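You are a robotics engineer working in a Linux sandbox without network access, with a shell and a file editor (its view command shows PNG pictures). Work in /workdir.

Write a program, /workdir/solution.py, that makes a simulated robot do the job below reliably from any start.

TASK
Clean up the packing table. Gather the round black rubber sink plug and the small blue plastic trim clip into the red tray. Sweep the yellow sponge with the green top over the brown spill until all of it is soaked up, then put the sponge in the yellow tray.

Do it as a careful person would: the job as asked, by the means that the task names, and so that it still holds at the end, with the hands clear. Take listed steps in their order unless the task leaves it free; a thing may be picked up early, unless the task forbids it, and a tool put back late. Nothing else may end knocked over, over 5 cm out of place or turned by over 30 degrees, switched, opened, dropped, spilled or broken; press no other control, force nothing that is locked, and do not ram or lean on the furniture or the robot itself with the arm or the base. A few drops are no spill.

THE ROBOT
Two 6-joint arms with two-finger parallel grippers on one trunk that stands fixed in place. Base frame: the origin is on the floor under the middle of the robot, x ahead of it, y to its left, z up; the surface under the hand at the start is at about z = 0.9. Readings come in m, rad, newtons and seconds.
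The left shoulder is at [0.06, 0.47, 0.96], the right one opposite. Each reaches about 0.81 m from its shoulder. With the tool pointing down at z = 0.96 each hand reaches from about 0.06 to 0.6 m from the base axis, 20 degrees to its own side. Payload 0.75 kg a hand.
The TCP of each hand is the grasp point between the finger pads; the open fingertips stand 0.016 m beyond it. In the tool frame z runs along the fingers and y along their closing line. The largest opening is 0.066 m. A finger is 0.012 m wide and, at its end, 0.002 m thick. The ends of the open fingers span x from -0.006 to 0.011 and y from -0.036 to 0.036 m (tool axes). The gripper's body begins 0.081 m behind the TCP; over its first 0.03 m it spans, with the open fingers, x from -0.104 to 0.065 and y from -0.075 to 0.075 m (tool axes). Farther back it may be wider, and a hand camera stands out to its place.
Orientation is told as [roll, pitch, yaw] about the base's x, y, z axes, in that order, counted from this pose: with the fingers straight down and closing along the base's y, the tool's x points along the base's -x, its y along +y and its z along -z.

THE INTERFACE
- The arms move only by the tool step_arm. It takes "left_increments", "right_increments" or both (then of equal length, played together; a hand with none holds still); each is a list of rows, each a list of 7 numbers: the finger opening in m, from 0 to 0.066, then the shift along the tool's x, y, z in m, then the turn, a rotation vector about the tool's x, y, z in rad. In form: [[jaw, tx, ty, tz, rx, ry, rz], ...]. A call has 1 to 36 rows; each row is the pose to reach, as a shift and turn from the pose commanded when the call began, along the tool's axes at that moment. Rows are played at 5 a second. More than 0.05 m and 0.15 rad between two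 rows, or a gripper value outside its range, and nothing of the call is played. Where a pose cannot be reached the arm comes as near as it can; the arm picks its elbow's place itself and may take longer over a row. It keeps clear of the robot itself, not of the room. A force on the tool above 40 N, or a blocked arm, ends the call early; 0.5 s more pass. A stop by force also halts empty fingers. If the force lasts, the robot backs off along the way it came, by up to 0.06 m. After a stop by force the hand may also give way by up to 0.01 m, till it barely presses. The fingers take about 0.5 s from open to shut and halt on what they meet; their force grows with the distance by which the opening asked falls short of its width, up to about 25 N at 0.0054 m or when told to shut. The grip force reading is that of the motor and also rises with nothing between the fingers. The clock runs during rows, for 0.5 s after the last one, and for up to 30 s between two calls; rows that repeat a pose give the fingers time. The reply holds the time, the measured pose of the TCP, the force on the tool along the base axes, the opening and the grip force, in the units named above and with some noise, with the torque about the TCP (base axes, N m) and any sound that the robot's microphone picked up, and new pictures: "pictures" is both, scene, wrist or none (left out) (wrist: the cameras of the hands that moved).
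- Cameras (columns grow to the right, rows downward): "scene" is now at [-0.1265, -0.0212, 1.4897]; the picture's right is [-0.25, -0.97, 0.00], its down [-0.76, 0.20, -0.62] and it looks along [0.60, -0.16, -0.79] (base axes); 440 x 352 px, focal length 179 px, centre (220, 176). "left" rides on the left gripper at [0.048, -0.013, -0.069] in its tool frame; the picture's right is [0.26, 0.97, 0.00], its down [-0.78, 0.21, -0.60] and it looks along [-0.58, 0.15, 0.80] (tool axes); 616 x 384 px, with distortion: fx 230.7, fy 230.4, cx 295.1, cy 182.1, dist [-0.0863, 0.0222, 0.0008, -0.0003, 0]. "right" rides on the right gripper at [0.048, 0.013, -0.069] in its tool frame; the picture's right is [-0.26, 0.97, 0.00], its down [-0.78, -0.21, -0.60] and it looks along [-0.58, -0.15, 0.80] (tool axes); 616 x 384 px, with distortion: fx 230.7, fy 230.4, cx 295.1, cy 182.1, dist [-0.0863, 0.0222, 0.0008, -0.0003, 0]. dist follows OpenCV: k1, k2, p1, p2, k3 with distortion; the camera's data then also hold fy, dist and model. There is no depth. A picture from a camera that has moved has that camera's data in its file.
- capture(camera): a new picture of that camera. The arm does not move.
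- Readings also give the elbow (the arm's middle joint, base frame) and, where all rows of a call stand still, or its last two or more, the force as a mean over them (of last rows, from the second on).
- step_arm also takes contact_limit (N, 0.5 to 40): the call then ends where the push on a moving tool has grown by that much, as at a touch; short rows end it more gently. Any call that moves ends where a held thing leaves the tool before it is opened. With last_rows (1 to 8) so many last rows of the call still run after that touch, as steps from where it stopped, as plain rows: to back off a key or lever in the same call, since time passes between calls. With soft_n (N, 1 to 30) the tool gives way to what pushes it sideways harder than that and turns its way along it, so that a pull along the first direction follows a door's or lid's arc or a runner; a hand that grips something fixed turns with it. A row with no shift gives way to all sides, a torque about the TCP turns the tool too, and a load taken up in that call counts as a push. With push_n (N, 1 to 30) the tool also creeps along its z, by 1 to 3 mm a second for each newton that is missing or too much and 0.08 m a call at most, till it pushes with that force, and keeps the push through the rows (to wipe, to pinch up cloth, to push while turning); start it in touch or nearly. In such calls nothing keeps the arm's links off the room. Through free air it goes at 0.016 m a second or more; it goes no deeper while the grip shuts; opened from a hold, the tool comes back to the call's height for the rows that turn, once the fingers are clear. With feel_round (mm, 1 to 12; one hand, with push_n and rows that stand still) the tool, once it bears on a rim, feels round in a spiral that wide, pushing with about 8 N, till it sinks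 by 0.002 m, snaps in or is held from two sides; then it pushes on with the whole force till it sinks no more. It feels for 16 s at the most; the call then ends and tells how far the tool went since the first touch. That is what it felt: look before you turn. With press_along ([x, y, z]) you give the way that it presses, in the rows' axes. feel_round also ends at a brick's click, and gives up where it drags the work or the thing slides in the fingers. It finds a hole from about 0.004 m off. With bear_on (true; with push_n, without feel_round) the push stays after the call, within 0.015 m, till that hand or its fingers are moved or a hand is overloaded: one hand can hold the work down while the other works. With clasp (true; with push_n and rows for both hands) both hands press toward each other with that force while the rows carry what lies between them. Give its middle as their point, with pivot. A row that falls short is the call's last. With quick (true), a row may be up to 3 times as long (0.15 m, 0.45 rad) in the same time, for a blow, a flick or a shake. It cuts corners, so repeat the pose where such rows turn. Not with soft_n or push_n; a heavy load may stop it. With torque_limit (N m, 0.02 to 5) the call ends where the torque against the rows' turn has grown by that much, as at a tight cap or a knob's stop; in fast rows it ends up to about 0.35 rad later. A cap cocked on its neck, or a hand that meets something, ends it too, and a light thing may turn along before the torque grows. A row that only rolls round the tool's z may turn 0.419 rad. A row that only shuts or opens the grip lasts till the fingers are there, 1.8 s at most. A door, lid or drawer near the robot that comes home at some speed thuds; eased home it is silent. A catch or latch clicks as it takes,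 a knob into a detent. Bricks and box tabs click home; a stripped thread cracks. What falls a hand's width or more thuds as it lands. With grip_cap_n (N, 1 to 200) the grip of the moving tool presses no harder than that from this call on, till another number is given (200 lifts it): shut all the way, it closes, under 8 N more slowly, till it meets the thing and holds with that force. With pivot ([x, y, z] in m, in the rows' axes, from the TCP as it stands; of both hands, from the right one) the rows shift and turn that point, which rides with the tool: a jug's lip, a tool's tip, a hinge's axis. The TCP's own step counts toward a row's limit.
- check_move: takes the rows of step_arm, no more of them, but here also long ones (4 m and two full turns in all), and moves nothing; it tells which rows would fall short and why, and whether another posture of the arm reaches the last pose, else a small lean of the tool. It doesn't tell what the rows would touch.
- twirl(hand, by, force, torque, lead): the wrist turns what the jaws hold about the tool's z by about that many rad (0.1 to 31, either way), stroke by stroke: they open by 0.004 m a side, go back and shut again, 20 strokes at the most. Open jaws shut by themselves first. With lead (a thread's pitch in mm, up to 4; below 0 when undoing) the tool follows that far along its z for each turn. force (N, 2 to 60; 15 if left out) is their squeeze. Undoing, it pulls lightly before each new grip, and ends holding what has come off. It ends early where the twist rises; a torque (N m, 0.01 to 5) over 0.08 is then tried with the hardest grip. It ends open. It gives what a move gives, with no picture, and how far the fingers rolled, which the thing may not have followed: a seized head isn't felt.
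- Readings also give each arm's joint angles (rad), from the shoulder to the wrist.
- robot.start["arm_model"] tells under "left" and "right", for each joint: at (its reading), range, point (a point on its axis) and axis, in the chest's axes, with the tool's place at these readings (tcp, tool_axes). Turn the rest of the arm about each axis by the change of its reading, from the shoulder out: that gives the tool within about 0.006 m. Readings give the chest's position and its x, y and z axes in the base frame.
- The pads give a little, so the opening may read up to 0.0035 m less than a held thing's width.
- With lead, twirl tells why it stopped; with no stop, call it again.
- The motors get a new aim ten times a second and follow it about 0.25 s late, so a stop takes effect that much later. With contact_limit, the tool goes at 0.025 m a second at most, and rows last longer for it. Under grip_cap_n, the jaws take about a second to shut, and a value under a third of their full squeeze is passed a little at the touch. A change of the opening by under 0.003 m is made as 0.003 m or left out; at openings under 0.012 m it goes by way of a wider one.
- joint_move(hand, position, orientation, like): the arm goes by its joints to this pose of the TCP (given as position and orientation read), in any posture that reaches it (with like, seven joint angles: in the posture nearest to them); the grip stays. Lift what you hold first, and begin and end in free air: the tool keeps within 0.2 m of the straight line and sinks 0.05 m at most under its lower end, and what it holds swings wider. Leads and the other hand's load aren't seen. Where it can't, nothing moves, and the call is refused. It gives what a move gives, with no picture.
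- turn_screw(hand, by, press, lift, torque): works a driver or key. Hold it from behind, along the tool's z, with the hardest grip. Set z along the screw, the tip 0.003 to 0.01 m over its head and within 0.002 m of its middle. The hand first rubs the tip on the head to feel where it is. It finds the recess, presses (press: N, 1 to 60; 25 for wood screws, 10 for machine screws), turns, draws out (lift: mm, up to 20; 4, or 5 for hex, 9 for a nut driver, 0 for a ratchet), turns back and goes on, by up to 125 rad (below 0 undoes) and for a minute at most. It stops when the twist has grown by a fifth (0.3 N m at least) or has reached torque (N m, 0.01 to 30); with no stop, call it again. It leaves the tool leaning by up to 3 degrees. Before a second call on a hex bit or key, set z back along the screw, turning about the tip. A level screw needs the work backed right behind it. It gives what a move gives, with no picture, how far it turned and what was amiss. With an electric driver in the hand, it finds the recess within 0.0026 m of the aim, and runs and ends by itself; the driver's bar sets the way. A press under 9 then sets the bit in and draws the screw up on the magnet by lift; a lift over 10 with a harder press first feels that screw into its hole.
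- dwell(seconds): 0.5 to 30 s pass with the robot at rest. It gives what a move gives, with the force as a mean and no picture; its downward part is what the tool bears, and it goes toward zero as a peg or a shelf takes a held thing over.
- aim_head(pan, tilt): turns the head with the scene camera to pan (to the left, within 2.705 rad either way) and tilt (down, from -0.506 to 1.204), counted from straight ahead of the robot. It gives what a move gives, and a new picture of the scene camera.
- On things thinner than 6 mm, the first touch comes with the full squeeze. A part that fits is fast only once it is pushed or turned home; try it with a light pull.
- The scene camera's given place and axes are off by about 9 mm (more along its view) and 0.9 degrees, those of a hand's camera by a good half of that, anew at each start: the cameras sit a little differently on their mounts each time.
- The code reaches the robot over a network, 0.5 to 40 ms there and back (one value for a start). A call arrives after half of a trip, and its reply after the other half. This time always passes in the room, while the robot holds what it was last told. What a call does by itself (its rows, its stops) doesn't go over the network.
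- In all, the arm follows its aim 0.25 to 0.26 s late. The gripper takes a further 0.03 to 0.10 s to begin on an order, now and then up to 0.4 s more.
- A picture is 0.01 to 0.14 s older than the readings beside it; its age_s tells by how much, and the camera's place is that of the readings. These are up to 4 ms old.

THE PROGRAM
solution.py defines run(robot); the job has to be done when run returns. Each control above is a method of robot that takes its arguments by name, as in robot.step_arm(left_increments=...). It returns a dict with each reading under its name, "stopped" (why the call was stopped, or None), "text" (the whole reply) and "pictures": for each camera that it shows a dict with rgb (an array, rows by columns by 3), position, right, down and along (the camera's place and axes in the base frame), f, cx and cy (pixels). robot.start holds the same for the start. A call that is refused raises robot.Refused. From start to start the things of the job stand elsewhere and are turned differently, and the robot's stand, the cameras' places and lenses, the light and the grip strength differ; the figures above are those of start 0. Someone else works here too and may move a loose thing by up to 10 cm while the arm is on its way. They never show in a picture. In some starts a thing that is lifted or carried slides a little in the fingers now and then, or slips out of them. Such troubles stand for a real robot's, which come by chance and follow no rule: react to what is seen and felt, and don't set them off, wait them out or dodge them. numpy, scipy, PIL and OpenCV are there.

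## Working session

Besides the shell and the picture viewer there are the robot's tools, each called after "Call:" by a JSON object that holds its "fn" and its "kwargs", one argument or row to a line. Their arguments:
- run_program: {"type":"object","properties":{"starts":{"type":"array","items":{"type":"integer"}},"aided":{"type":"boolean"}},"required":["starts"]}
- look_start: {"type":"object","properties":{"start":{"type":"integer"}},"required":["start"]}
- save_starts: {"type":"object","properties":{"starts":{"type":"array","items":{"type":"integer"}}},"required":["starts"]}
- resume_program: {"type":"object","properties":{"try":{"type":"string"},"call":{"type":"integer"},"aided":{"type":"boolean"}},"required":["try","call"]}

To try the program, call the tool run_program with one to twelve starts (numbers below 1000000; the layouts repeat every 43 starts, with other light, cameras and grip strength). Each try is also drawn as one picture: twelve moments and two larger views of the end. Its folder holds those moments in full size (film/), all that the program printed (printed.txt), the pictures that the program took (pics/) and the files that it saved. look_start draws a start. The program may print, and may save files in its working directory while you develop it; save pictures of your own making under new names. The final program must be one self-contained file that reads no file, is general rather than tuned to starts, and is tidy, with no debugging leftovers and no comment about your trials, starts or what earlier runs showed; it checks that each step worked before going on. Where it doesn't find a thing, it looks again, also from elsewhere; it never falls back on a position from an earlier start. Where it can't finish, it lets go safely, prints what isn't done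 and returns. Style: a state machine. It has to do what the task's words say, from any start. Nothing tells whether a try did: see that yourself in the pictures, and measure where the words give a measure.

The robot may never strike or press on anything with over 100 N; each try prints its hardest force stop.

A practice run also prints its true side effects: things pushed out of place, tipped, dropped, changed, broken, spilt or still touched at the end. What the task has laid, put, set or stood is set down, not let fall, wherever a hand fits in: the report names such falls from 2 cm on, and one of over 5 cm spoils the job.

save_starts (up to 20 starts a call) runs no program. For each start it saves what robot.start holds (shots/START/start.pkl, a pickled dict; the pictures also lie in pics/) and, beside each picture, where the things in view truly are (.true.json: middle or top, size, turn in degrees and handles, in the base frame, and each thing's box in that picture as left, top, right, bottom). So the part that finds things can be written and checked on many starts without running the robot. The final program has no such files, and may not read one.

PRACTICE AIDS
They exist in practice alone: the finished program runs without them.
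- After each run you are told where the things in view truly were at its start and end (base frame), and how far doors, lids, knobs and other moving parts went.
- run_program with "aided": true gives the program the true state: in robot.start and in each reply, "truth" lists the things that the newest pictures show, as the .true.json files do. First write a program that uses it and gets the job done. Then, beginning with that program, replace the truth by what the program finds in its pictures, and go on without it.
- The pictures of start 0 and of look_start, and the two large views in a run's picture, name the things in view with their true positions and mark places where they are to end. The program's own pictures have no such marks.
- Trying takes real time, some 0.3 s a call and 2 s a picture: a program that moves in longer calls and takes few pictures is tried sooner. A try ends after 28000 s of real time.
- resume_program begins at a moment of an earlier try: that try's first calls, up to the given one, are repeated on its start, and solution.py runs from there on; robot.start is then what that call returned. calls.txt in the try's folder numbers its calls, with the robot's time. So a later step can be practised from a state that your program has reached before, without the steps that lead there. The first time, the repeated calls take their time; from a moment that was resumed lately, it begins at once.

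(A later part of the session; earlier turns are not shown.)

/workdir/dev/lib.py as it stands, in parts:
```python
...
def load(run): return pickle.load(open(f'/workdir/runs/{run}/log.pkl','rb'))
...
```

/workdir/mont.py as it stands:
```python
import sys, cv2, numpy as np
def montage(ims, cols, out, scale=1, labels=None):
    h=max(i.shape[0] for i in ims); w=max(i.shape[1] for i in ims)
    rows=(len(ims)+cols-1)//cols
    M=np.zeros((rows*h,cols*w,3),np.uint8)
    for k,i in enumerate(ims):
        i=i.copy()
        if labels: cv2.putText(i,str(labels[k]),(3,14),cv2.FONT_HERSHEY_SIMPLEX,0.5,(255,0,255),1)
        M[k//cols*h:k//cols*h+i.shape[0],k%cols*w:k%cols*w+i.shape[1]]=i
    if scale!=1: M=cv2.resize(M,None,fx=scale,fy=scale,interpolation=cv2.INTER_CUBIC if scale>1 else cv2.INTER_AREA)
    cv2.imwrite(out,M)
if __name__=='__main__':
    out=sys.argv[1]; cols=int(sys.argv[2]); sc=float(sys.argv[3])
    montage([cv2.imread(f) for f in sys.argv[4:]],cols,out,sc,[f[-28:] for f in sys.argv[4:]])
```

View /workdir/runs/011_start3/film.png

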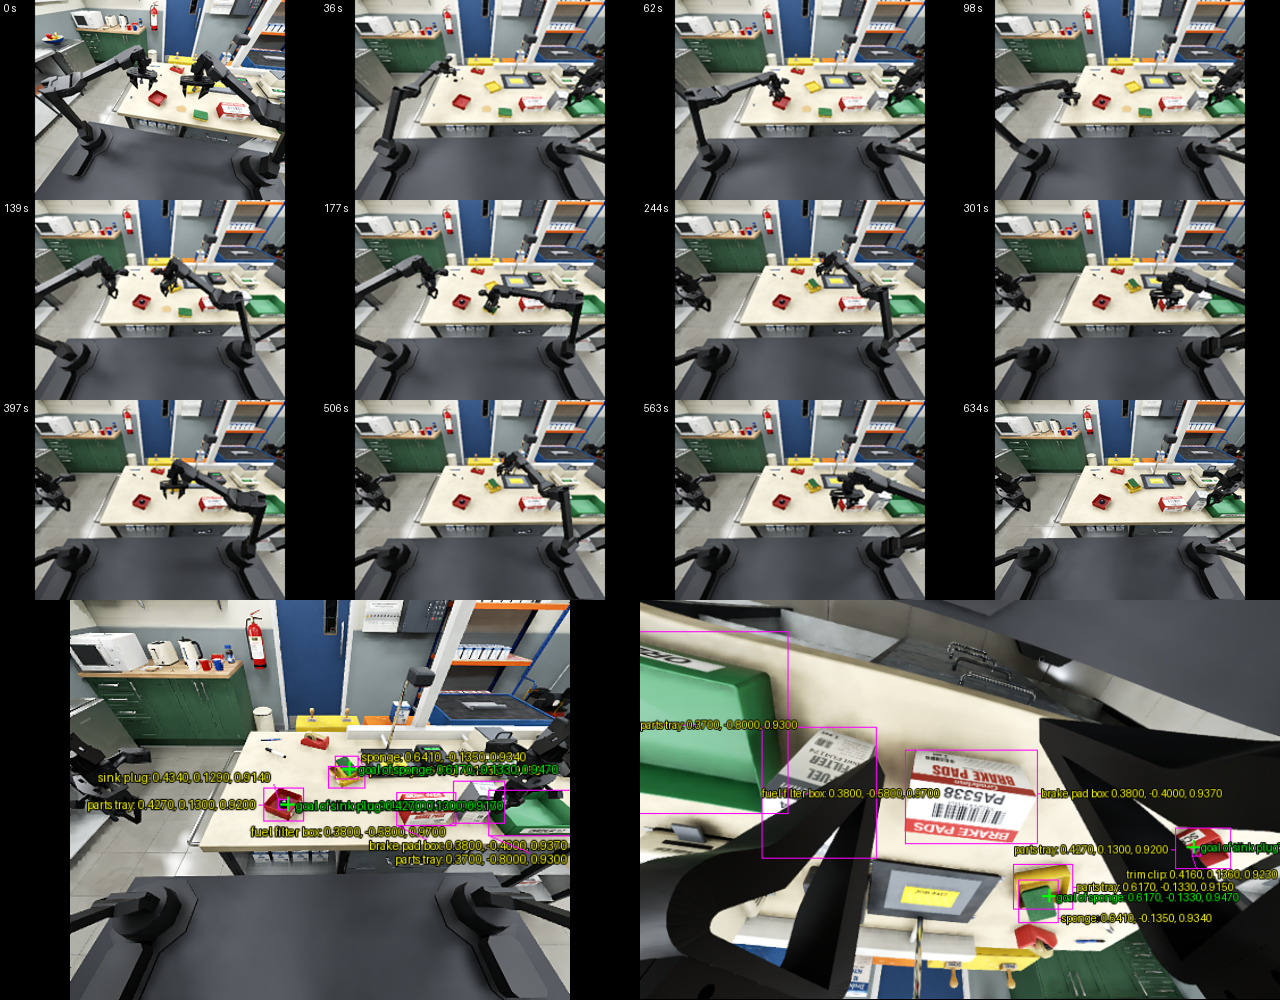

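```bash
cd /workdir; awk '/STATE MAP_SPILL/{exit} {print}' runs/011_start3/trace.txt | cut -c1-200
```

```text
STATE SURVEY
  #1 l t=3.6 n=15 p=[0.2214, 0.4714, 1.1186] o=[-0.01, -0.005, -0.496] F=[9.74, -0.67, 8.23] w=0.0659 ff=0.1 pic   
    calibrate left 0 [-0.0128 -0.0079 -0.003 ] 0.0349
  #2 r t=8.0 n=19 p=[0.2231, -0.4722, 1.1393] o=[0.017, -0.007, 0.499] F=[9.98, 1.06, 8.62] w=0.0659 ff=0.1 pic   
    calibrate right 0 [-0.04    0.0209  0.0077] 0.0175
  #3 aim_head {'pan': 0.0, 'tilt': 0.8}
    head {'red tray': array([0.428 , 0.1475, 1.0472]), 'yellow tray': array([ 0.6204, -0.1202,  0.5236]), 'sponge': array([ 0.323 , -0.1784,  1.3963]), 'sink plug': array([0.6701, 0.2182, 0.    ]), 'b
STATE FIND_PART
  #4 l t=13.2 n=17 p=[0.4287, 0.1498, 1.0898] o=[-0.004, -0.005, -0.716] F=[-18.64, 16.66, -13.86] w=0.0659 ff=0.1 pic   
    calibrate left 1 [0.0005 0.0024 0.0025] 0.0
    fit red tray [0.4287 0.1308 1.1176] err [ 2.1 -1.7] 0.0021 match 0.53 misfit 0.21 shown 0.49 belied 0.00
    see red tray [0.4287 0.1308 1.1176] twist [ 2.1 -1.7  0. ] rise 0.0021
    calibrate left 2 [0.0005 0.0024 0.0025] 0.0
    in tray sink plug []
  #5 l t=16.6 n=13 p=[0.6134, 0.241, 1.0326] o=[-0.054, -0.377, -0.373] F=[-24.04, 9.77, -7.72] w=0.0659 ff=0.1 pic   
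    calibrate left 3 [0.0005 0.0027 0.0025] 0.0
    fit sink plug [0.6688 0.2    0.0265] err [0.3 0.3] -0.0019 match 0.51 misfit 0.17 shown 0.46 belied 0.02
    see sink plug [0.6688 0.2    0.0265] twist [ 2.4 -1.5 -0. ] rise 0.0001
STATE PICK_PART
    choose: room 0.0339 cost 0.0047
  #6 l t=18.3 n=5 p=[0.6333, 0.2179, 0.9906] o=[-0.066, -0.47, -0.382] F=[7.8, -3.2, 7.7] w=0.0659 ff=0.1 pic   
    calibrate left 4 [0.0004 0.0029 0.0023] 0.0
    fit sink plug [0.6747 0.2062 0.0961] err [-0.1  1.7] -0.0005 match 0.96 misfit 0.68 shown 0.95 belied 0.04
    see sink plug [0.6747 0.2062 0.0961] twist [ 2.2  0.2 -0. ] rise -0.0003
    choose: room 0.0409 cost 0.0045
  #7 l t=19.9 n=4 p=[0.651, 0.2141, 0.9527] o=[-0.05, -0.454, -0.384] F=[-28.3, 11.4, -4.4] w=0.0659 ff=0.1 pic   
    fit sink plug [ 0.7369  0.2286 -0.1022] err [ 0.  -1.8] 0.0024 match 0.81 misfit 0.46 shown 0.89 belied 0.03
    see sink plug [ 0.7369  0.2286 -0.1022] twist [ 2.3 -1.5 -0. ] rise 0.0021
SETBACK the sink plug is not where it was
  #8 l t=21.2 n=3 p=[0.6528, 0.2149, 0.9991] o=[-0.047, -0.485, -0.387] F=[-30.8, 13.6, -9.3] w=0.0659 ff=0.0 pic   
  #9 l t=21.9 n=1 p=[0.6529, 0.2149, 0.9992] o=[-0.047, -0.485, -0.387] F=[-30.93, 12.5, -9.38] w=0.0659 ff=0.1 pic   
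  #10 r t=22.9 n=2 p=[0.2217, -0.4721, 1.1383] o=[0.019, -0.006, 0.498] F=[5.61, 0.76, 2.68] w=0.0659 ff=0.0 pic   
  #11 r t=23.6 n=1 p=[0.2216, -0.4721, 1.1383] o=[0.019, -0.006, 0.498] F=[5.81, 0.66, 2.43] w=0.0659 ff=0.0 pic   
STATE FIND_PART
  #12 l t=26.8 n=13 p=[0.43, 0.1324, 1.0659] o=[-0.051, 0.009, -0.737] F=[1.3, -1.21, -7.5] w=0.0659 ff=0.2 pic   
    fit red tray [0.4287 0.1317 1.1212] err [ 0.1 -0.4] -0.0009 match 0.93 misfit 0.25 shown 1.00 belied 0.00
    see red tray [0.4287 0.1317 1.1212] twist [ 2.3 -1.9 -0. ] rise 0.0011
    in tray sink plug []
  #13 l t=30.5 n=15 p=[0.6641, 0.2544, 1.0259] o=[-0.068, -0.51, -0.312] F=[-29.01, 9.96, -8.61] w=0.0659 ff=0.2 pic   
    fit sink plug [ 0.7321  0.2275 -0.2039] err [-0.   0.9] -0.0015 match 0.95 misfit 0.41 shown 0.94 belied 0.03
    see sink plug [ 0.7321  0.2275 -0.2039] twist [ 2.3 -1.  -0. ] rise -0.0004
STATE PICK_PART
    choose: room 0.0188 cost 0.0070
  #14 l t=32.4 n=6 p=[0.6776, 0.2489, 0.9594] o=[-0.065, -0.66, -0.304] F=[25.5, -8.4, 3.4] w=0.0659 ff=0.1 pic   
    fit sink plug [ 0.7337  0.2302 -0.0408] err [-0.1 -0.3] -0.0 match 0.95 misfit 0.63 shown 0.99 belied 0.01
    see sink plug [ 0.7337  0.2302 -0.0408] twist [ 2.2 -1.3 -0. ] rise -0.0004
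    choose: room 0.0188 cost 0.0070
  #15 l t=34.0 n=4 p=[0.7027, 0.2396, 0.9465] o=[-0.068, -0.686, -0.302] F=[-30.0, 9.9, -5.2] w=0.0659 ff=0.1 pic   
    fit sink plug [ 0.73    0.2303 -0.0763] err [0.2 0.4] -0.0007 match 0.93 misfit 1.18 shown 0.97 belied 0.02
SETBACK the sink plug is not where it was
  #16 l t=35.3 n=3 p=[0.7024, 0.2401, 0.9985] o=[-0.07, -0.684, -0.305] F=[-30.6, 9.8, -8.4] w=0.0659 ff=0.1 pic   
  #17 l t=36.0 n=1 p=[0.7025, 0.2402, 0.9987] o=[-0.07, -0.684, -0.305] F=[-29.98, 10.17, -7.73] w=0.0659 ff=0.1 pic   
  #18 r t=37.0 n=2 p=[0.2209, -0.4722, 1.1385] o=[0.017, -0.007, 0.498] F=[3.63, 0.02, 1.27] w=0.0659 ff=0.0 pic   
  #19 r t=37.7 n=1 p=[0.2209, -0.4722, 1.1385] o=[0.017, -0.007, 0.498] F=[3.74, 0.2, 1.35] w=0.0659 ff=0.1 pic   
STATE FIND_PART
  #20 l t=41.3 n=15 p=[0.4285, 0.1341, 1.0733] o=[-0.043, -0.005, -0.74] F=[-5.48, 4.69, -9.9] w=0.0659 ff=0.2 pic   
    fit red tray [0.4278 0.1309 1.1207] err [-0.2 -0.3] 0.0018 match 0.92 misfit 0.27 shown 1.00 belied 0.00
    see red tray [0.4278 0.1309 1.1207] twist [ 2.  -1.6 -0. ] rise 0.0013
    in tray sink plug []
  #21 l t=45.0 n=15 p=[0.6609, 0.2541, 1.0228] o=[-0.056, -0.513, -0.314] F=[-28.36, 9.74, -8.36] w=0.0659 ff=0.1 pic   
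    fit sink plug [0.7341 0.2267 0.0935] err [-0.1  0.2] -0.0014 match 0.96 misfit 0.40 shown 0.94 belied 0.03
    see sink plug [0.7341 0.2267 0.0935] twist [ 1.9 -1.3 -0. ] rise -0.0001
STATE PICK_PART
    choose: room 0.0162 cost 0.0072
  #22 l t=47.0 n=6 p=[0.6787, 0.2468, 0.9572] o=[-0.063, -0.683, -0.304] F=[24.2, -8.0, 2.3] w=0.0659 ff=0.0 pic   
    fit sink plug [0.7334 0.2305 0.2362] err [ 0.3 -0.3] -0.0009 match 0.95 misfit 0.62 shown 0.99 belied 0.01
    see sink plug [0.7334 0.2305 0.2362] twist [ 2.2 -1.6 -0. ] rise -0.0010
    choose: room 0.0162 cost 0.0072
  #23 l t=48.5 n=4 p=[0.701, 0.2419, 0.9469] o=[-0.07, -0.707, -0.297] F=[-28.4, 8.8, -3.4] w=0.0659 ff=0.1 pic   
    fit sink plug [0.7303 0.2305 0.1824] err [0.3 0.7] -0.0003 match 0.93 misfit 0.98 shown 0.97 belied 0.02
    see sink plug [0.7303 0.2305 0.1824] twist [ 2.4 -0.9 -0. ] rise -0.0013
  #24 l t=49.4 n=1 p=[0.7013, 0.2418, 0.9469] o=[-0.07, -0.707, -0.297] F=[-28.18, 9.0, -3.63] w=0.0659 ff=0.1 pic   
  #25 l t=50.7 n=3 p=[0.725, 0.2338, 0.9371] o=[-0.066, -0.723, -0.3] F=[-29.9, 10.44, -3.77] w=0.0659 ff=0.2 pic   
  #26 l t=51.9 n=3 p=[0.7234, 0.2329, 0.9229] o=[-0.057, -0.717, -0.297] F=[12.96, -3.66, 5.08] w=0.0659 ff=0.0 pic   
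  #27 l t=53.0 n=3 p=[0.7239, 0.2325, 0.9229] o=[-0.057, -0.721, -0.297] F=[6.39, -1.48, 4.49] w=0.0659 ff=0.0 pic   
  #28 l t=54.2 n=3 p=[0.7238, 0.2324, 0.9194] o=[-0.058, -0.724, -0.297] F=[13.63, -3.88, 6.73] w=0.0659 ff=0.1 pic   
  #29 l t=55.3 n=3 p=[0.7245, 0.2318, 0.9193] o=[-0.058, -0.729, -0.297] F=[15.17, -4.39, 9.71] w=0.0659 ff=0.0 pic   
  #30 l t=56.3 n=2 p=[0.7245, 0.2318, 0.9192] o=[-0.059, -0.731, -0.297] F=[16.2, -4.0, 9.7] w=0.0659 ff=0.0 pic   
    lowered, off [ 0.0009 -0.0011  0.002   0.0036  0.0076  0.0017]
  #31 l t=57.6 n=3 p=[0.7226, 0.2265, 0.9189] o=[-0.068, -0.733, -0.293] F=[7.33, -3.63, 6.54] w=0.041 ff=32.6 pic   
STATE SET_DOWN_PART
  #32 l t=62.5 n=19 p=[0.4034, 0.1552, 0.9724] o=[-0.042, 0.007, -0.74] F=[13.39, -11.18, -0.35] w=0.039 ff=31.8 pic   
    fit red tray [0.4253 0.1358 1.1397] err [-0.  0.] -0.0001 match 0.41 misfit 0.11 shown 0.62 belied 0.08
    see red tray [0.4253 0.1358 1.1397] twist [ 2.4 -0.9 -0. ] rise -0.0013
    choose: room 0.0090 cost -0.0028
  #33 l t=65.3 n=7 p=[0.4373, 0.1307, 0.9919] o=[-0.047, -0.08, -0.426] F=[-16.12, 14.48, -6.6] w=0.0387 ff=31.4 pic   
  #34 l t=66.2 n=2 p=[0.4408, 0.1283, 0.9849] o=[-0.047, -0.094, -0.424] F=[2.9, -2.4, 6.5] w=0.0387 ff=31.7 pic   
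  #35 l t=67.4 n=3 p=[0.4394, 0.1292, 0.9747] o=[-0.045, -0.085, -0.426] F=[3.39, -2.51, 6.89] w=0.0387 ff=31.3 pic   
  #36 l t=68.5 n=3 p=[0.4383, 0.1302, 0.9637] o=[-0.044, -0.082, -0.424] F=[3.98, -3.32, 6.31] w=0.0387 ff=31.4 pic   
  #37 l t=69.7 n=3 p=[0.4391, 0.1294, 0.9546] o=[-0.045, -0.085, -0.431] F=[2.86, -2.6, 6.9] w=0.0387 ff=30.9 pic   
  #38 l t=70.8 n=3 p=[0.4388, 0.1294, 0.9445] o=[-0.045, -0.085, -0.431] F=[3.09, -2.76, 6.3] w=0.0387 ff=30.9 pic   
  #39 l t=72.0 n=3 p=[0.4386, 0.1286, 0.9381] o=[-0.049, -0.082, -0.431] F=[2.46, -2.99, 6.1] w=0.0387 ff=31.3 pic   
  #40 l t=73.1 n=3 p=[0.4396, 0.1279, 0.9374] o=[-0.051, -0.087, -0.429] F=[6.49, -6.25, 12.93] w=0.0387 ff=31.2 pic   
  #41 l t=74.0 n=2 p=[0.4397, 0.1278, 0.9374] o=[-0.051, -0.089, -0.429] F=[5.5, -3.8, 9.9] w=0.0387 ff=31.3 pic   
    lowered, off [ 0.001  -0.0018  0.0028 -0.0023  0.0055 -0.0058]
  #42 l t=75.2 n=3 p=[0.4391, 0.1281, 0.9357] o=[-0.051, -0.084, -0.422] F=[-0.22, 0.14, 3.66] w=0.0486 ff=0.0 pic   
  #43 l t=76.5 n=4 p=[0.4372, 0.1305, 0.9861] o=[-0.039, -0.043, -0.424] F=[-5.3, 4.7, -9.9] w=0.0486 ff=0.1 pic   
  #44 l t=77.5 n=1 p=[0.4376, 0.1307, 0.9877] o=[-0.037, -0.044, -0.424] F=[-5.74, 5.39, -8.59] w=0.0659 ff=0.1 pic   
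  #45 l t=79.2 n=6 p=[0.4252, 0.1364, 1.0904] o=[-0.044, -0.024, -0.735] F=[-19.56, 17.32, -13.37] w=0.0659 ff=0.1 pic   
    fit red tray [0.4305 0.1297 2.6907] err [-0.7 -1.3] 0.0031 match 0.93 misfit 0.23 shown 0.89 belied 0.00
    see red tray [0.4305 0.1297 2.6907] twist [ 1.8 -2.2  0. ] rise 0.0017
    in tray sink plug [(array([0.4376, 0.1275, 0.    ]), 0.98)]
STATE FIND_PART
  #46 l t=80.8 n=4 p=[0.4273, 0.1331, 1.0866] o=[-0.047, -0.014, -0.74] F=[-22.34, 19.48, -15.8] w=0.0659 ff=0.1 pic   
    fit red tray [0.4286 0.1304 1.1187] err [0.2 0.5] -0.0003 match 0.93 misfit 0.26 shown 0.89 belied 0.00
    see red tray [0.4286 0.1304 1.1187] twist [ 2.  -1.7 -0. ] rise 0.0015
    in tray trim clip []
  #47 l t=83.6 n=11 p=[0.3034, 0.1171, 1.0898] o=[-0.014, 0.042, 0.002] F=[14.21, -18.78, 10.55] w=0.0659 ff=0.1 pic   
  #48 l t=86.8 n=13 p=[0.4039, 0.3563, 1.0402] o=[-0.049, 0.033, -0.316] F=[13.66, -4.57, 6.03] w=0.0659 ff=0.0 pic   
    fit trim clip [0.4104 0.3431 3.183 ] err [-0.1 -0.8] 0.0035 match 0.85 misfit 0.45 shown 0.86 belied 0.10
    see trim clip [0.4104 0.3431 3.183 ] twist [ 1.8 -2.5  0. ] rise 0.0049
STATE PICK_PART
    choose: room 0.0570 cost 0.0004
  #49 l t=88.9 n=6 p=[0.4104, 0.3447, 0.9978] o=[-0.04, 0.038, 0.04] F=[2.3, 1.0, 7.8] w=0.0659 ff=0.0 pic   
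    fit trim clip [0.4075 0.345  9.4487] err [0.  0.7] 0.0003 match 0.88 misfit 0.46 shown 0.87 belied 0.09
    see trim clip [0.4075 0.345  9.4487] twist [ 1.9 -1.8  0. ] rise 0.0052
    choose: room 0.0570 cost 0.0004
  #50 l t=90.6 n=4 p=[0.4083, 0.3452, 0.9573] o=[-0.047, 0.023, 0.024] F=[2.0, 0.0, 6.9] w=0.0659 ff=0.1 pic   
    fit trim clip [0.4061 0.3455 3.167 ] err [0.1 0.6] -0.0028 match 0.87 misfit 0.63 shown 0.87 belied 0.07
    see trim clip [0.4061 0.3455 3.167 ] twist [ 2.  -1.2 -0. ] rise 0.0024
  #51 l t=91.8 n=1 p=[0.408, 0.3454, 0.9565] o=[-0.046, 0.026, 0.025] F=[0.45, 0.11, 5.17] w=0.0419 ff=0.2 pic   
  #52 l t=93.0 n=3 p=[0.4078, 0.3448, 0.9473] o=[-0.037, 0.021, 0.026] F=[2.46, -0.28, 6.61] w=0.0419 ff=0.0 pic   
  #53 l t=94.1 n=3 p=[0.406, 0.3446, 0.9362] o=[-0.03, 0.021, 0.021] F=[2.89, 0.06, 6.71] w=0.0419 ff=0.1 pic   
  #54 l t=95.3 n=3 p=[0.4065, 0.3447, 0.9283] o=[-0.03, 0.019, 0.023] F=[2.67, -0.74, 6.9] w=0.0419 ff=0.1 pic   
  #55 l t=96.4 n=3 p=[0.4053, 0.3454, 0.9186] o=[-0.035, 0.021, 0.023] F=[1.97, -1.49, 7.01] w=0.0419 ff=0.0 pic   
  #56 l t=97.5 n=3 p=[0.4055, 0.3456, 0.9166] o=[-0.037, 0.019, 0.023] F=[3.34, -1.22, 12.79] w=0.0416 ff=0.0 pic   
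  #57 l t=98.5 n=2 p=[0.4054, 0.3456, 0.9166] o=[-0.037, 0.019, 0.023] F=[0.1, -1.4, 9.8] w=0.0416 ff=0.0 pic   
    lowered, off [-0.0007  0.0001  0.003  -0.0008  0.0031 -0.003 ]
  #58 l t=99.8 n=3 p=[0.4053, 0.3456, 0.9167] o=[-0.035, 0.021, 0.023] F=[-1.16, 1.08, 6.98] w=0.0192 ff=33.4 pic   
STATE SET_DOWN_PART
  #59 l t=103.4 n=15 p=[0.4028, 0.1558, 0.9844] o=[-0.04, -0.01, -0.738] F=[-14.8, 13.27, -5.78] w=0.0189 ff=32.8 pic   
    fit red tray [0.4285 0.1306 1.1347] err [0.7 0.7] -0.002 match 0.51 misfit 0.31 shown 0.66 belied 0.01
    see red tray [0.4285 0.1306 1.1347] twist [ 2.7 -0.5 -0. ] rise 0.0003
    choose: room 0.0116 cost -0.0088
  #60 l t=106.0 n=6 p=[0.4144, 0.1384, 0.9785] o=[-0.049, -0.014, -0.436] F=[-3.0, 4.0, 2.8] w=0.0189 ff=32.8 pic   
  #61 l t=106.9 n=2 p=[0.4149, 0.1357, 0.9656] o=[-0.05, -0.021, -0.436] F=[3.4, -2.6, 7.4] w=0.0189 ff=32.6 pic   
  #62 l t=108.0 n=3 p=[0.4133, 0.1368, 0.9555] o=[-0.049, -0.014, -0.435] F=[2.85, -2.46, 6.99] w=0.0189 ff=32.8 pic   
  #63 l t=109.2 n=3 p=[0.4136, 0.1373, 0.9422] o=[-0.042, -0.003, -0.434] F=[-4.22, 4.21, 2.28] w=0.0189 ff=32.6 pic   
  #64 l t=110.3 n=3 p=[0.4149, 0.137, 0.935] o=[-0.042, -0.017, -0.435] F=[3.05, -2.97, 6.42] w=0.0189 ff=33.4 pic   
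  #65 l t=111.5 n=3 p=[0.4151, 0.1362, 0.9311] o=[-0.047, -0.022, -0.433] F=[4.79, -4.52, 15.49] w=0.0189 ff=32.7 pic   
  #66 l t=112.4 n=2 p=[0.4152, 0.1361, 0.9311] o=[-0.047, -0.022, -0.433] F=[1.7, -1.9, 10.0] w=0.0189 ff=32.8 pic   
    lowered, off [ 0.0012 -0.0012  0.0124  0.0018  0.0103 -0.001 ]
  #67 l t=113.8 n=3 p=[0.4144, 0.136, 0.9315] o=[-0.05, -0.019, -0.435] F=[-2.36, 1.4, 6.91] w=0.0269 ff=0.8 pic   
  #68 l t=115.1 n=4 p=[0.4123, 0.1385, 0.9762] o=[-0.037, 0.029, -0.436] F=[-3.1, 2.9, -7.8] w=0.0269 ff=0.0 pic   
  #69 l t=116.1 n=1 p=[0.4126, 0.1382, 0.9775] o=[-0.037, 0.028, -0.436] F=[-3.35, 2.68, -8.44] w=0.0659 ff=0.0 pic   
  #70 l t=117.8 n=6 p=[0.4278, 0.1278, 1.0877] o=[-0.038, -0.028, -0.744] F=[-16.09, 13.91, -10.42] w=0.0659 ff=0.0 pic   
    fit red tray [0.4297 0.1313 1.1172] err [-0.3 -1.5] 0.0012 match 0.93 misfit 0.25 shown 0.89 belied 0.02
    see red tray [0.4297 0.1313 1.1172] twist [ 2.4 -2.   0. ] rise 0.0015
    in tray trim clip [(array([0.4241, 0.1348, 2.618 ]), 0.84)]
```

```bash
cd /workdir; awk '/STATE MAP_SPILL/{f=1} /SETBACK the sponge is nowhere/{exit} f{print}' runs/011_start3/trace.txt | cut -c1-190
```

```text
STATE MAP_SPILL
  #71 l t=122.3 n=19 p=[0.2218, 0.4701, 1.1184] o=[-0.065, 0.005, -0.501] F=[9.8, -0.7, 7.58] w=0.0659 ff=0.1 pic   
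  #72 aim_head {'pan': 0.0, 'tilt': 0.8}
  #73 l t=128.6 n=23 p=[0.3541, -0.0155, 1.0619] o=[-0.046, -0.258, -1.009] F=[-14.46, 23.29, -12.47] w=0.0659 ff=0.0 pic   
    spill left [ 0.3717 -0.0597] [0.066 0.08 ] 1050
  #74 l t=131.8 n=13 p=[0.3312, 0.2662, 1.094] o=[-0.058, -0.011, -1.0] F=[12.7, -9.73, 6.14] w=0.0659 ff=0.0 pic   
    fit yellow tray [ 0.6326 -0.1275  2.0927] err [0.8 0. ] 0.0042 match 0.95 misfit 0.42 shown 0.82 belied 0.18
    see yellow tray [ 0.6326 -0.1275  2.0927] twist [ 3.1 -1.9 -0. ] rise 0.0057
  #75 r t=136.2 n=19 p=[0.5571, -0.1616, 1.0734] o=[0.012, -0.4, 0.549] F=[-21.31, -13.88, -11.09] w=0.0659 ff=0.0 pic   
    calibrate right 1 [-0.0038 -0.0047  0.0007] 0.0005
    fit yellow tray [ 0.6263 -0.1289  0.4777] err [-0.8 -0.2] 0.0024 match 0.73 misfit 0.19 shown 0.54 belied 0.15
    see yellow tray [ 0.6263 -0.1289  0.4777] twist [-0.8 -0.2  0. ] rise 0.0024
  #76 r t=139.5 n=13 p=[0.369, -0.0578, 1.0674] o=[0.016, -0.054, 0.927] F=[-15.88, -21.21, -13.01] w=0.0659 ff=0.0 pic   
    calibrate right 2 [-0.0036 -0.0052 -0.0001] 0.0005
    spill right [ 0.3719 -0.0541] [0.066 0.078] 1022
    calibrate right 3 [-0.0036 -0.0052 -0.0001] 0.0005
    fit red tray [0.4346 0.1395 1.0849] err [0.5 0.3] 0.0018 match 0.85 misfit 0.18 shown 0.67 belied 0.13
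    see red tray [0.4346 0.1395 1.0849] twist [-0.4  0.1  0. ] rise 0.0042
STATE FIND_SPONGE
  #77 r t=142.0 n=9 p=[0.3247, -0.1754, 1.0744] o=[0.012, 0.012, 0.834] F=[12.48, 15.12, 7.68] w=0.0659 ff=0.2 pic   
    calibrate right 4 [-0.0038 -0.0052 -0.0001] 0.0004
    fit sponge [ 0.3201 -0.1818  1.4213] err [0.2 0.5] 0.0002 match 0.97 misfit 0.15 shown 1.00 belied 0.00
    see sponge [ 0.3201 -0.1818  1.4213] twist [-0.2  0.6  0. ] rise 0.0044
    choose: room 0.0123 cost 0.0078
STATE PICK_SPONGE
  #78 r t=144.7 n=10 p=[0.3114, -0.2308, 0.9838] o=[-0.009, -0.061, 1.417] F=[4.6, 5.3, 6.1] w=0.0659 ff=0.0 pic   
    fit sponge [ 0.3202 -0.1814  1.4218] err [0.  0.2] -0.001 match 0.91 misfit 0.15 shown 1.00 belied 0.00
    see sponge [ 0.3202 -0.1814  1.4218] twist [-0.1  0.8  0. ] rise 0.0034
  #79 r t=146.4 n=5 p=[0.3084, -0.2583, 0.94] o=[-0.017, -0.073, 1.419] F=[1.3, 1.4, 8.5] w=0.0659 ff=0.0 pic   
  #80 r t=147.4 n=2 p=[0.3076, -0.2547, 0.923] o=[-0.017, -0.053, 1.428] F=[0.3, -2.4, 5.8] w=0.0659 ff=0.0 pic   
  #81 r t=148.3 n=2 p=[0.3076, -0.2505, 0.9219] o=[-0.011, -0.051, 1.42] F=[-9.0, -9.1, -2.4] w=0.0659 ff=0.3 pic   
    fit sponge [ 0.3205 -0.1818  1.4208] err [-0.5  0.3] -0.0004 match 0.80 misfit 0.29 shown 0.98 belied 0.02
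    see sponge [ 0.3205 -0.1818  1.4208] twist [-0.6  1.   0. ] rise 0.0030
  #82 r t=149.4 n=2 p=[0.3104, -0.2418, 0.925] o=[-0.012, -0.061, 1.421] F=[-9.8, -9.6, -3.8] w=0.0659 ff=0.0 pic   
    fit sponge [ 0.3201 -0.1819  1.4207] err [-0.   0.1] 0.0002 match 0.76 misfit 0.25 shown 0.99 belied 0.01
    see sponge [ 0.3201 -0.1819  1.4207] twist [-0.6  1.1  0. ] rise 0.0031
  #83 r t=150.5 n=2 p=[0.3094, -0.2362, 0.9245] o=[-0.016, -0.058, 1.421] F=[-7.3, -8.7, -0.1] w=0.0659 ff=0.0 pic   
  #84 r t=151.5 n=2 p=[0.3126, -0.23, 0.9246] o=[-0.019, -0.061, 1.421] F=[-10.1, -9.7, -0.8] w=0.0659 ff=0.2 pic   
  #85 r t=152.4 n=2 p=[0.3129, -0.2226, 0.9252] o=[-0.021, -0.063, 1.421] F=[-8.6, -10.9, -2.4] w=0.0659 ff=0.1 pic   
  #86 r t=153.3 n=2 p=[0.3138, -0.2148, 0.9256] o=[-0.021, -0.064, 1.42] F=[-9.0, -10.5, -2.9] w=0.0659 ff=0.0 pic   
    pushed -0.0009258253823494489
  #87 r t=154.3 n=2 p=[0.3166, -0.204, 0.9239] o=[-0.017, -0.063, 1.429] F=[-9.5, -10.9, -2.4] w=0.0659 ff=0.1 pic   
  #88 r t=155.3 n=2 p=[0.3185, -0.1891, 0.9262] o=[-0.018, -0.065, 1.422] F=[-9.1, -11.5, -1.9] w=0.0659 ff=0.0 pic   
  #89 r t=156.8 n=3 p=[0.3184, -0.1891, 0.9267] o=[-0.016, -0.061, 1.422] F=[-8.7, -10.69, -0.95] w=0.0451 ff=5.6 pic  stopped in row 2 (right hand): the held thing left the tool; the comman
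  #90 r t=157.8 n=2 p=[0.3188, -0.1887, 0.9267] o=[-0.017, -0.065, 1.422] F=[2.21, 2.33, 2.13] w=0.0451 ff=5.5 pic   
  #91 r t=158.9 n=3 p=[0.3168, -0.19, 0.9456] o=[-0.004, -0.044, 1.424] F=[0.3, 0.4, -9.9] w=0.0448 ff=5.6 pic   
    ahead 0.008225216559371633
STATE WIPE
    choose: room 0.0000 cost -0.0200
  #92 r t=161.5 n=9 p=[0.3721, -0.1098, 0.9599] o=[-0.007, -0.086, 0.928] F=[2.7, 2.0, 6.2] w=0.0448 ff=5.4 pic   
  #93 r t=162.5 n=2 p=[0.3711, -0.111, 0.935] o=[-0.012, -0.073, 0.929] F=[2.8, 1.2, 7.1] w=0.0448 ff=5.4 pic   
  #94 r t=167.2 n=21 p=[0.3721, -0.1068, 0.9197] o=[-0.009, -0.082, 0.929] F=[12.7, 17.0, 7.9] w=0.0451 ff=5.8 pic   
  #95 r t=172.2 n=22 p=[0.3599, -0.0967, 0.9189] o=[-0.011, -0.082, 0.929] F=[13.0, 17.5, 7.6] w=0.0451 ff=6.4 pic   
  #96 r t=177.1 n=22 p=[0.3482, -0.0881, 0.9188] o=[-0.01, -0.078, 0.93] F=[14.6, 16.6, 7.5] w=0.0451 ff=6.1 pic   
  #97 r t=182.1 n=22 p=[0.3354, -0.0779, 0.9184] o=[-0.01, -0.078, 0.93] F=[13.1, 17.6, 7.2] w=0.0451 ff=5.9 pic   
  #98 r t=187.0 n=22 p=[0.3223, -0.0686, 0.9183] o=[-0.01, -0.078, 0.929] F=[12.6, 17.1, 6.7] w=0.0451 ff=6.0 pic   
  #99 r t=188.2 n=3 p=[0.3181, -0.0735, 0.9424] o=[-0.014, -0.038, 0.93] F=[0.3, -0.5, -9.4] w=0.0451 ff=5.4 pic   
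STATE CHECK_SPILL
  #100 r t=190.9 n=11 p=[0.3714, -0.2371, 0.9549] o=[0.0, -0.066, 0.602] F=[9.0, 9.1, 2.8] w=0.0451 ff=5.2 pic   
    ahead 0.008679705994774986
  #101 l t=194.1 n=13 p=[0.3488, -0.0239, 1.0498] o=[-0.058, -0.277, -1.026] F=[-13.77, 23.74, -11.86] w=0.0659 ff=0.0 pic   
    remains 0 
  #102 l t=197.3 n=13 p=[0.3313, 0.2646, 1.0857] o=[-0.068, -0.014, -0.997] F=[12.89, -9.71, 5.76] w=0.0659 ff=0.1 pic   
STATE STOW_SPONGE
    fit yellow tray [ 0.6319 -0.1264  0.526 ] err [0.1 0.2] 0.0011 match 0.96 misfit 0.39 shown 0.81 belied 0.19
    see yellow tray [ 0.6319 -0.1264  0.526 ] twist [ 3.2 -1.8 -0. ] rise 0.0068
    choose: room 0.0095 cost 0.0088
  #103 r t=200.7 n=13 p=[0.6105, -0.1346, 0.9908] o=[0.009, -0.478, 0.477] F=[-25.64, -15.48, -7.7] w=0.0451 ff=5.7 pic   
    ahead -0.0058567194711622445
    choose: room 0.0095 cost 0.0107
  #104 r t=201.9 n=2 p=[0.6252, -0.1288, 0.9882] o=[0.009, -0.496, 0.471] F=[-25.1, -15.8, -6.6] w=0.0451 ff=6.0 pic   
  #105 r t=203.0 n=3 p=[0.6272, -0.1301, 0.9591] o=[-0.007, -0.468, 0.478] F=[25.35, 15.22, 4.98] w=0.0451 ff=5.8 pic   
  #106 r t=204.2 n=3 p=[0.6251, -0.131, 0.9451] o=[-0.007, -0.492, 0.483] F=[32.37, 19.76, 3.25] w=0.0451 ff=5.9 pic   
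    lowered, off [ 0.0002 -0.0014 -0.003   0.0053 -0.0072 -0.007 ]
  #107 r t=205.5 n=3 p=[0.6253, -0.1308, 0.945] o=[-0.007, -0.494, 0.483] F=[32.61, 19.84, 3.49] w=0.0659 ff=0.0 pic   
  #108 r t=206.9 n=4 p=[0.6257, -0.1298, 0.9995] o=[0.003, -0.565, 0.478] F=[-0.5, 0.1, -9.7] w=0.0659 ff=0.1 pic   
STATE CHECK_SPONGE
  #109 r t=208.8 n=7 p=[0.5713, -0.1609, 1.0507] o=[0.007, -0.384, 0.536] F=[22.78, 14.23, 5.48] w=0.0659 ff=0.0 pic   
    fit sponge [ 0.6156 -0.1496  0.6055] err [-7.7 12.5] -0.0084 match 0.72 misfit 0.33 shown 0.99 belied 0.00
  #110 l t=212.1 n=13 p=[0.2223, 0.4669, 1.111] o=[-0.075, 0.002, -0.499] F=[9.98, -0.28, 7.33] w=0.0659 ff=0.1 pic   
  #111 r t=216.5 n=19 p=[0.2234, -0.4726, 1.1343] o=[0.012, -0.037, 0.499] F=[9.64, 0.96, 7.71] w=0.0659 ff=0.1 pic   
  #112 aim_head {'pan': 0.0, 'tilt': 0.8}
  #113 r t=222.3 n=21 p=[0.5935, -0.1672, 1.0649] o=[0.007, -0.508, 0.515] F=[-23.36, -13.77, -11.4] w=0.0659 ff=0.0 pic   
    fit sponge [ 0.6153 -0.1513  0.6165] err [-8.  11.4] -0.0145 match 0.77 misfit 0.36 shown 0.98 belied 0.00
  #114 r t=226.5 n=17 p=[0.3036, -0.2491, 1.0908] o=[0.003, -0.019, 0.0] F=[12.3, 9.9, 5.34] w=0.0659 ff=0.0 pic   
  #115 r t=230.5 n=17 p=[0.5988, -0.1714, 1.0662] o=[0.009, -0.485, 0.501] F=[-25.19, -13.67, -11.99] w=0.0659 ff=0.1 pic   
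    fit sponge [ 0.6165 -0.1515  3.7618] err [-8.  11.1] -0.0149 match 0.78 misfit 0.32 shown 0.98 belied 0.00
  #116 r t=233.4 n=11 p=[0.4367, -0.2171, 1.0854] o=[0.005, -0.005, 0.0] F=[20.87, 12.68, 7.94] w=0.0659 ff=0.0 pic   
  #117 r t=236.1 n=11 p=[0.5901, -0.1711, 1.0673] o=[0.003, -0.459, 0.511] F=[-24.51, -13.47, -9.72] w=0.0659 ff=0.1 pic   
    fit sponge [ 0.6165 -0.1513  0.6162] err [-7.7 10.8] -0.0137 match 0.76 misfit 0.36 shown 0.98 belied 0.01
  #118 r t=240.2 n=17 p=[0.3035, -0.0769, 1.085] o=[-0.007, -0.016, -0.002] F=[13.52, 20.92, 8.45] w=0.0659 ff=0.1 pic   
  #119 r t=244.2 n=17 p=[0.5882, -0.1798, 1.0672] o=[0.008, -0.463, 0.492] F=[-24.49, -12.89, -10.59] w=0.0659 ff=0.2 pic   
    fit sponge [ 0.6157 -0.1525  0.6181] err [-8.1 11.1] -0.0118 match 0.75 misfit 0.40 shown 0.98 belied 0.01
  #120 r t=248.7 n=19 p=[0.2247, -0.2179, 1.094] o=[0.008, -0.024, 0.006] F=[8.66, 12.04, 5.6] w=0.0659 ff=0.1 pic   
  #121 r t=253.1 n=19 p=[0.5983, -0.1751, 1.0652] o=[0.012, -0.483, 0.494] F=[-25.18, -12.79, -11.87] w=0.0659 ff=0.1 pic   
    fit sponge [ 0.6165 -0.1518  3.762 ] err [-8.  11.1] -0.014 match 0.77 misfit 0.34 shown 0.97 belied 0.01
  #122 r t=256.4 n=13 p=[0.4238, -0.0586, 1.0795] o=[0.176, -0.17, 0.002] F=[18.13, 19.21, 8.55] w=0.0659 ff=0.0 pic   
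  #123 r t=259.6 n=13 p=[0.5896, -0.1781, 1.0683] o=[0.007, -0.449, 0.499] F=[-16.55, -8.48, -5.39] w=0.0659 ff=0.1 pic   
    fit sponge [ 0.6165 -0.152   0.6182] err [-7.9 10.9] -0.0129 match 0.75 misfit 0.33 shown 0.99 belied 0.01
```

```bash
cd /workdir; cat > dev/pics.py <<'EOF'
import sys,pickle,cv2,numpy as np; sys.path.insert(0,'/workdir')
from mont import montage
run=sys.argv[1]; cols=int(sys.argv[2]); sc=float(sys.argv[3]); log=pickle.load(open(f'/workdir/runs/{run}/log.pkl','rb'))
idx=[]
for a in sys.argv[4:]:
    if '-' in a: lo,hi=a.split('-'); idx+=range(int(lo),min(int(hi)+1,len(log)))
    else: idx.append(int(a))
ims=[];lab=[]
for i in idx:
    for c,p in (log[i][2].get('pictures') or {}).items(): ims.append(np.ascontiguousarray(p['rgb'][...,::-1])); lab.append(f'{i} {c}')
montage(ims,cols,'/workdir/tmp/a.png',sc,lab); print(lab)
EOF
python3 dev/pics.py 011_start3 3 0.8 78-125
```

```text
['78 right', '81 right', '82 right', '86 right', '91 right', '100 right', '101 left', '102 left', '103 right', '109 right', '112 scene', '113 right', '114 right', '115 right', '116 right', '117 right', '118 right', '119 right', '120 right', '121 right', '122 right', '123 right']
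```

```bash
cd /workdir; python3 dev/pics.py 011_start3 3 0.8 73 82 86 91 100 101 102 103 109
```

```text
['73 left', '82 right', '86 right', '91 right', '100 right', '101 left', '102 left', '103 right', '109 right']
```

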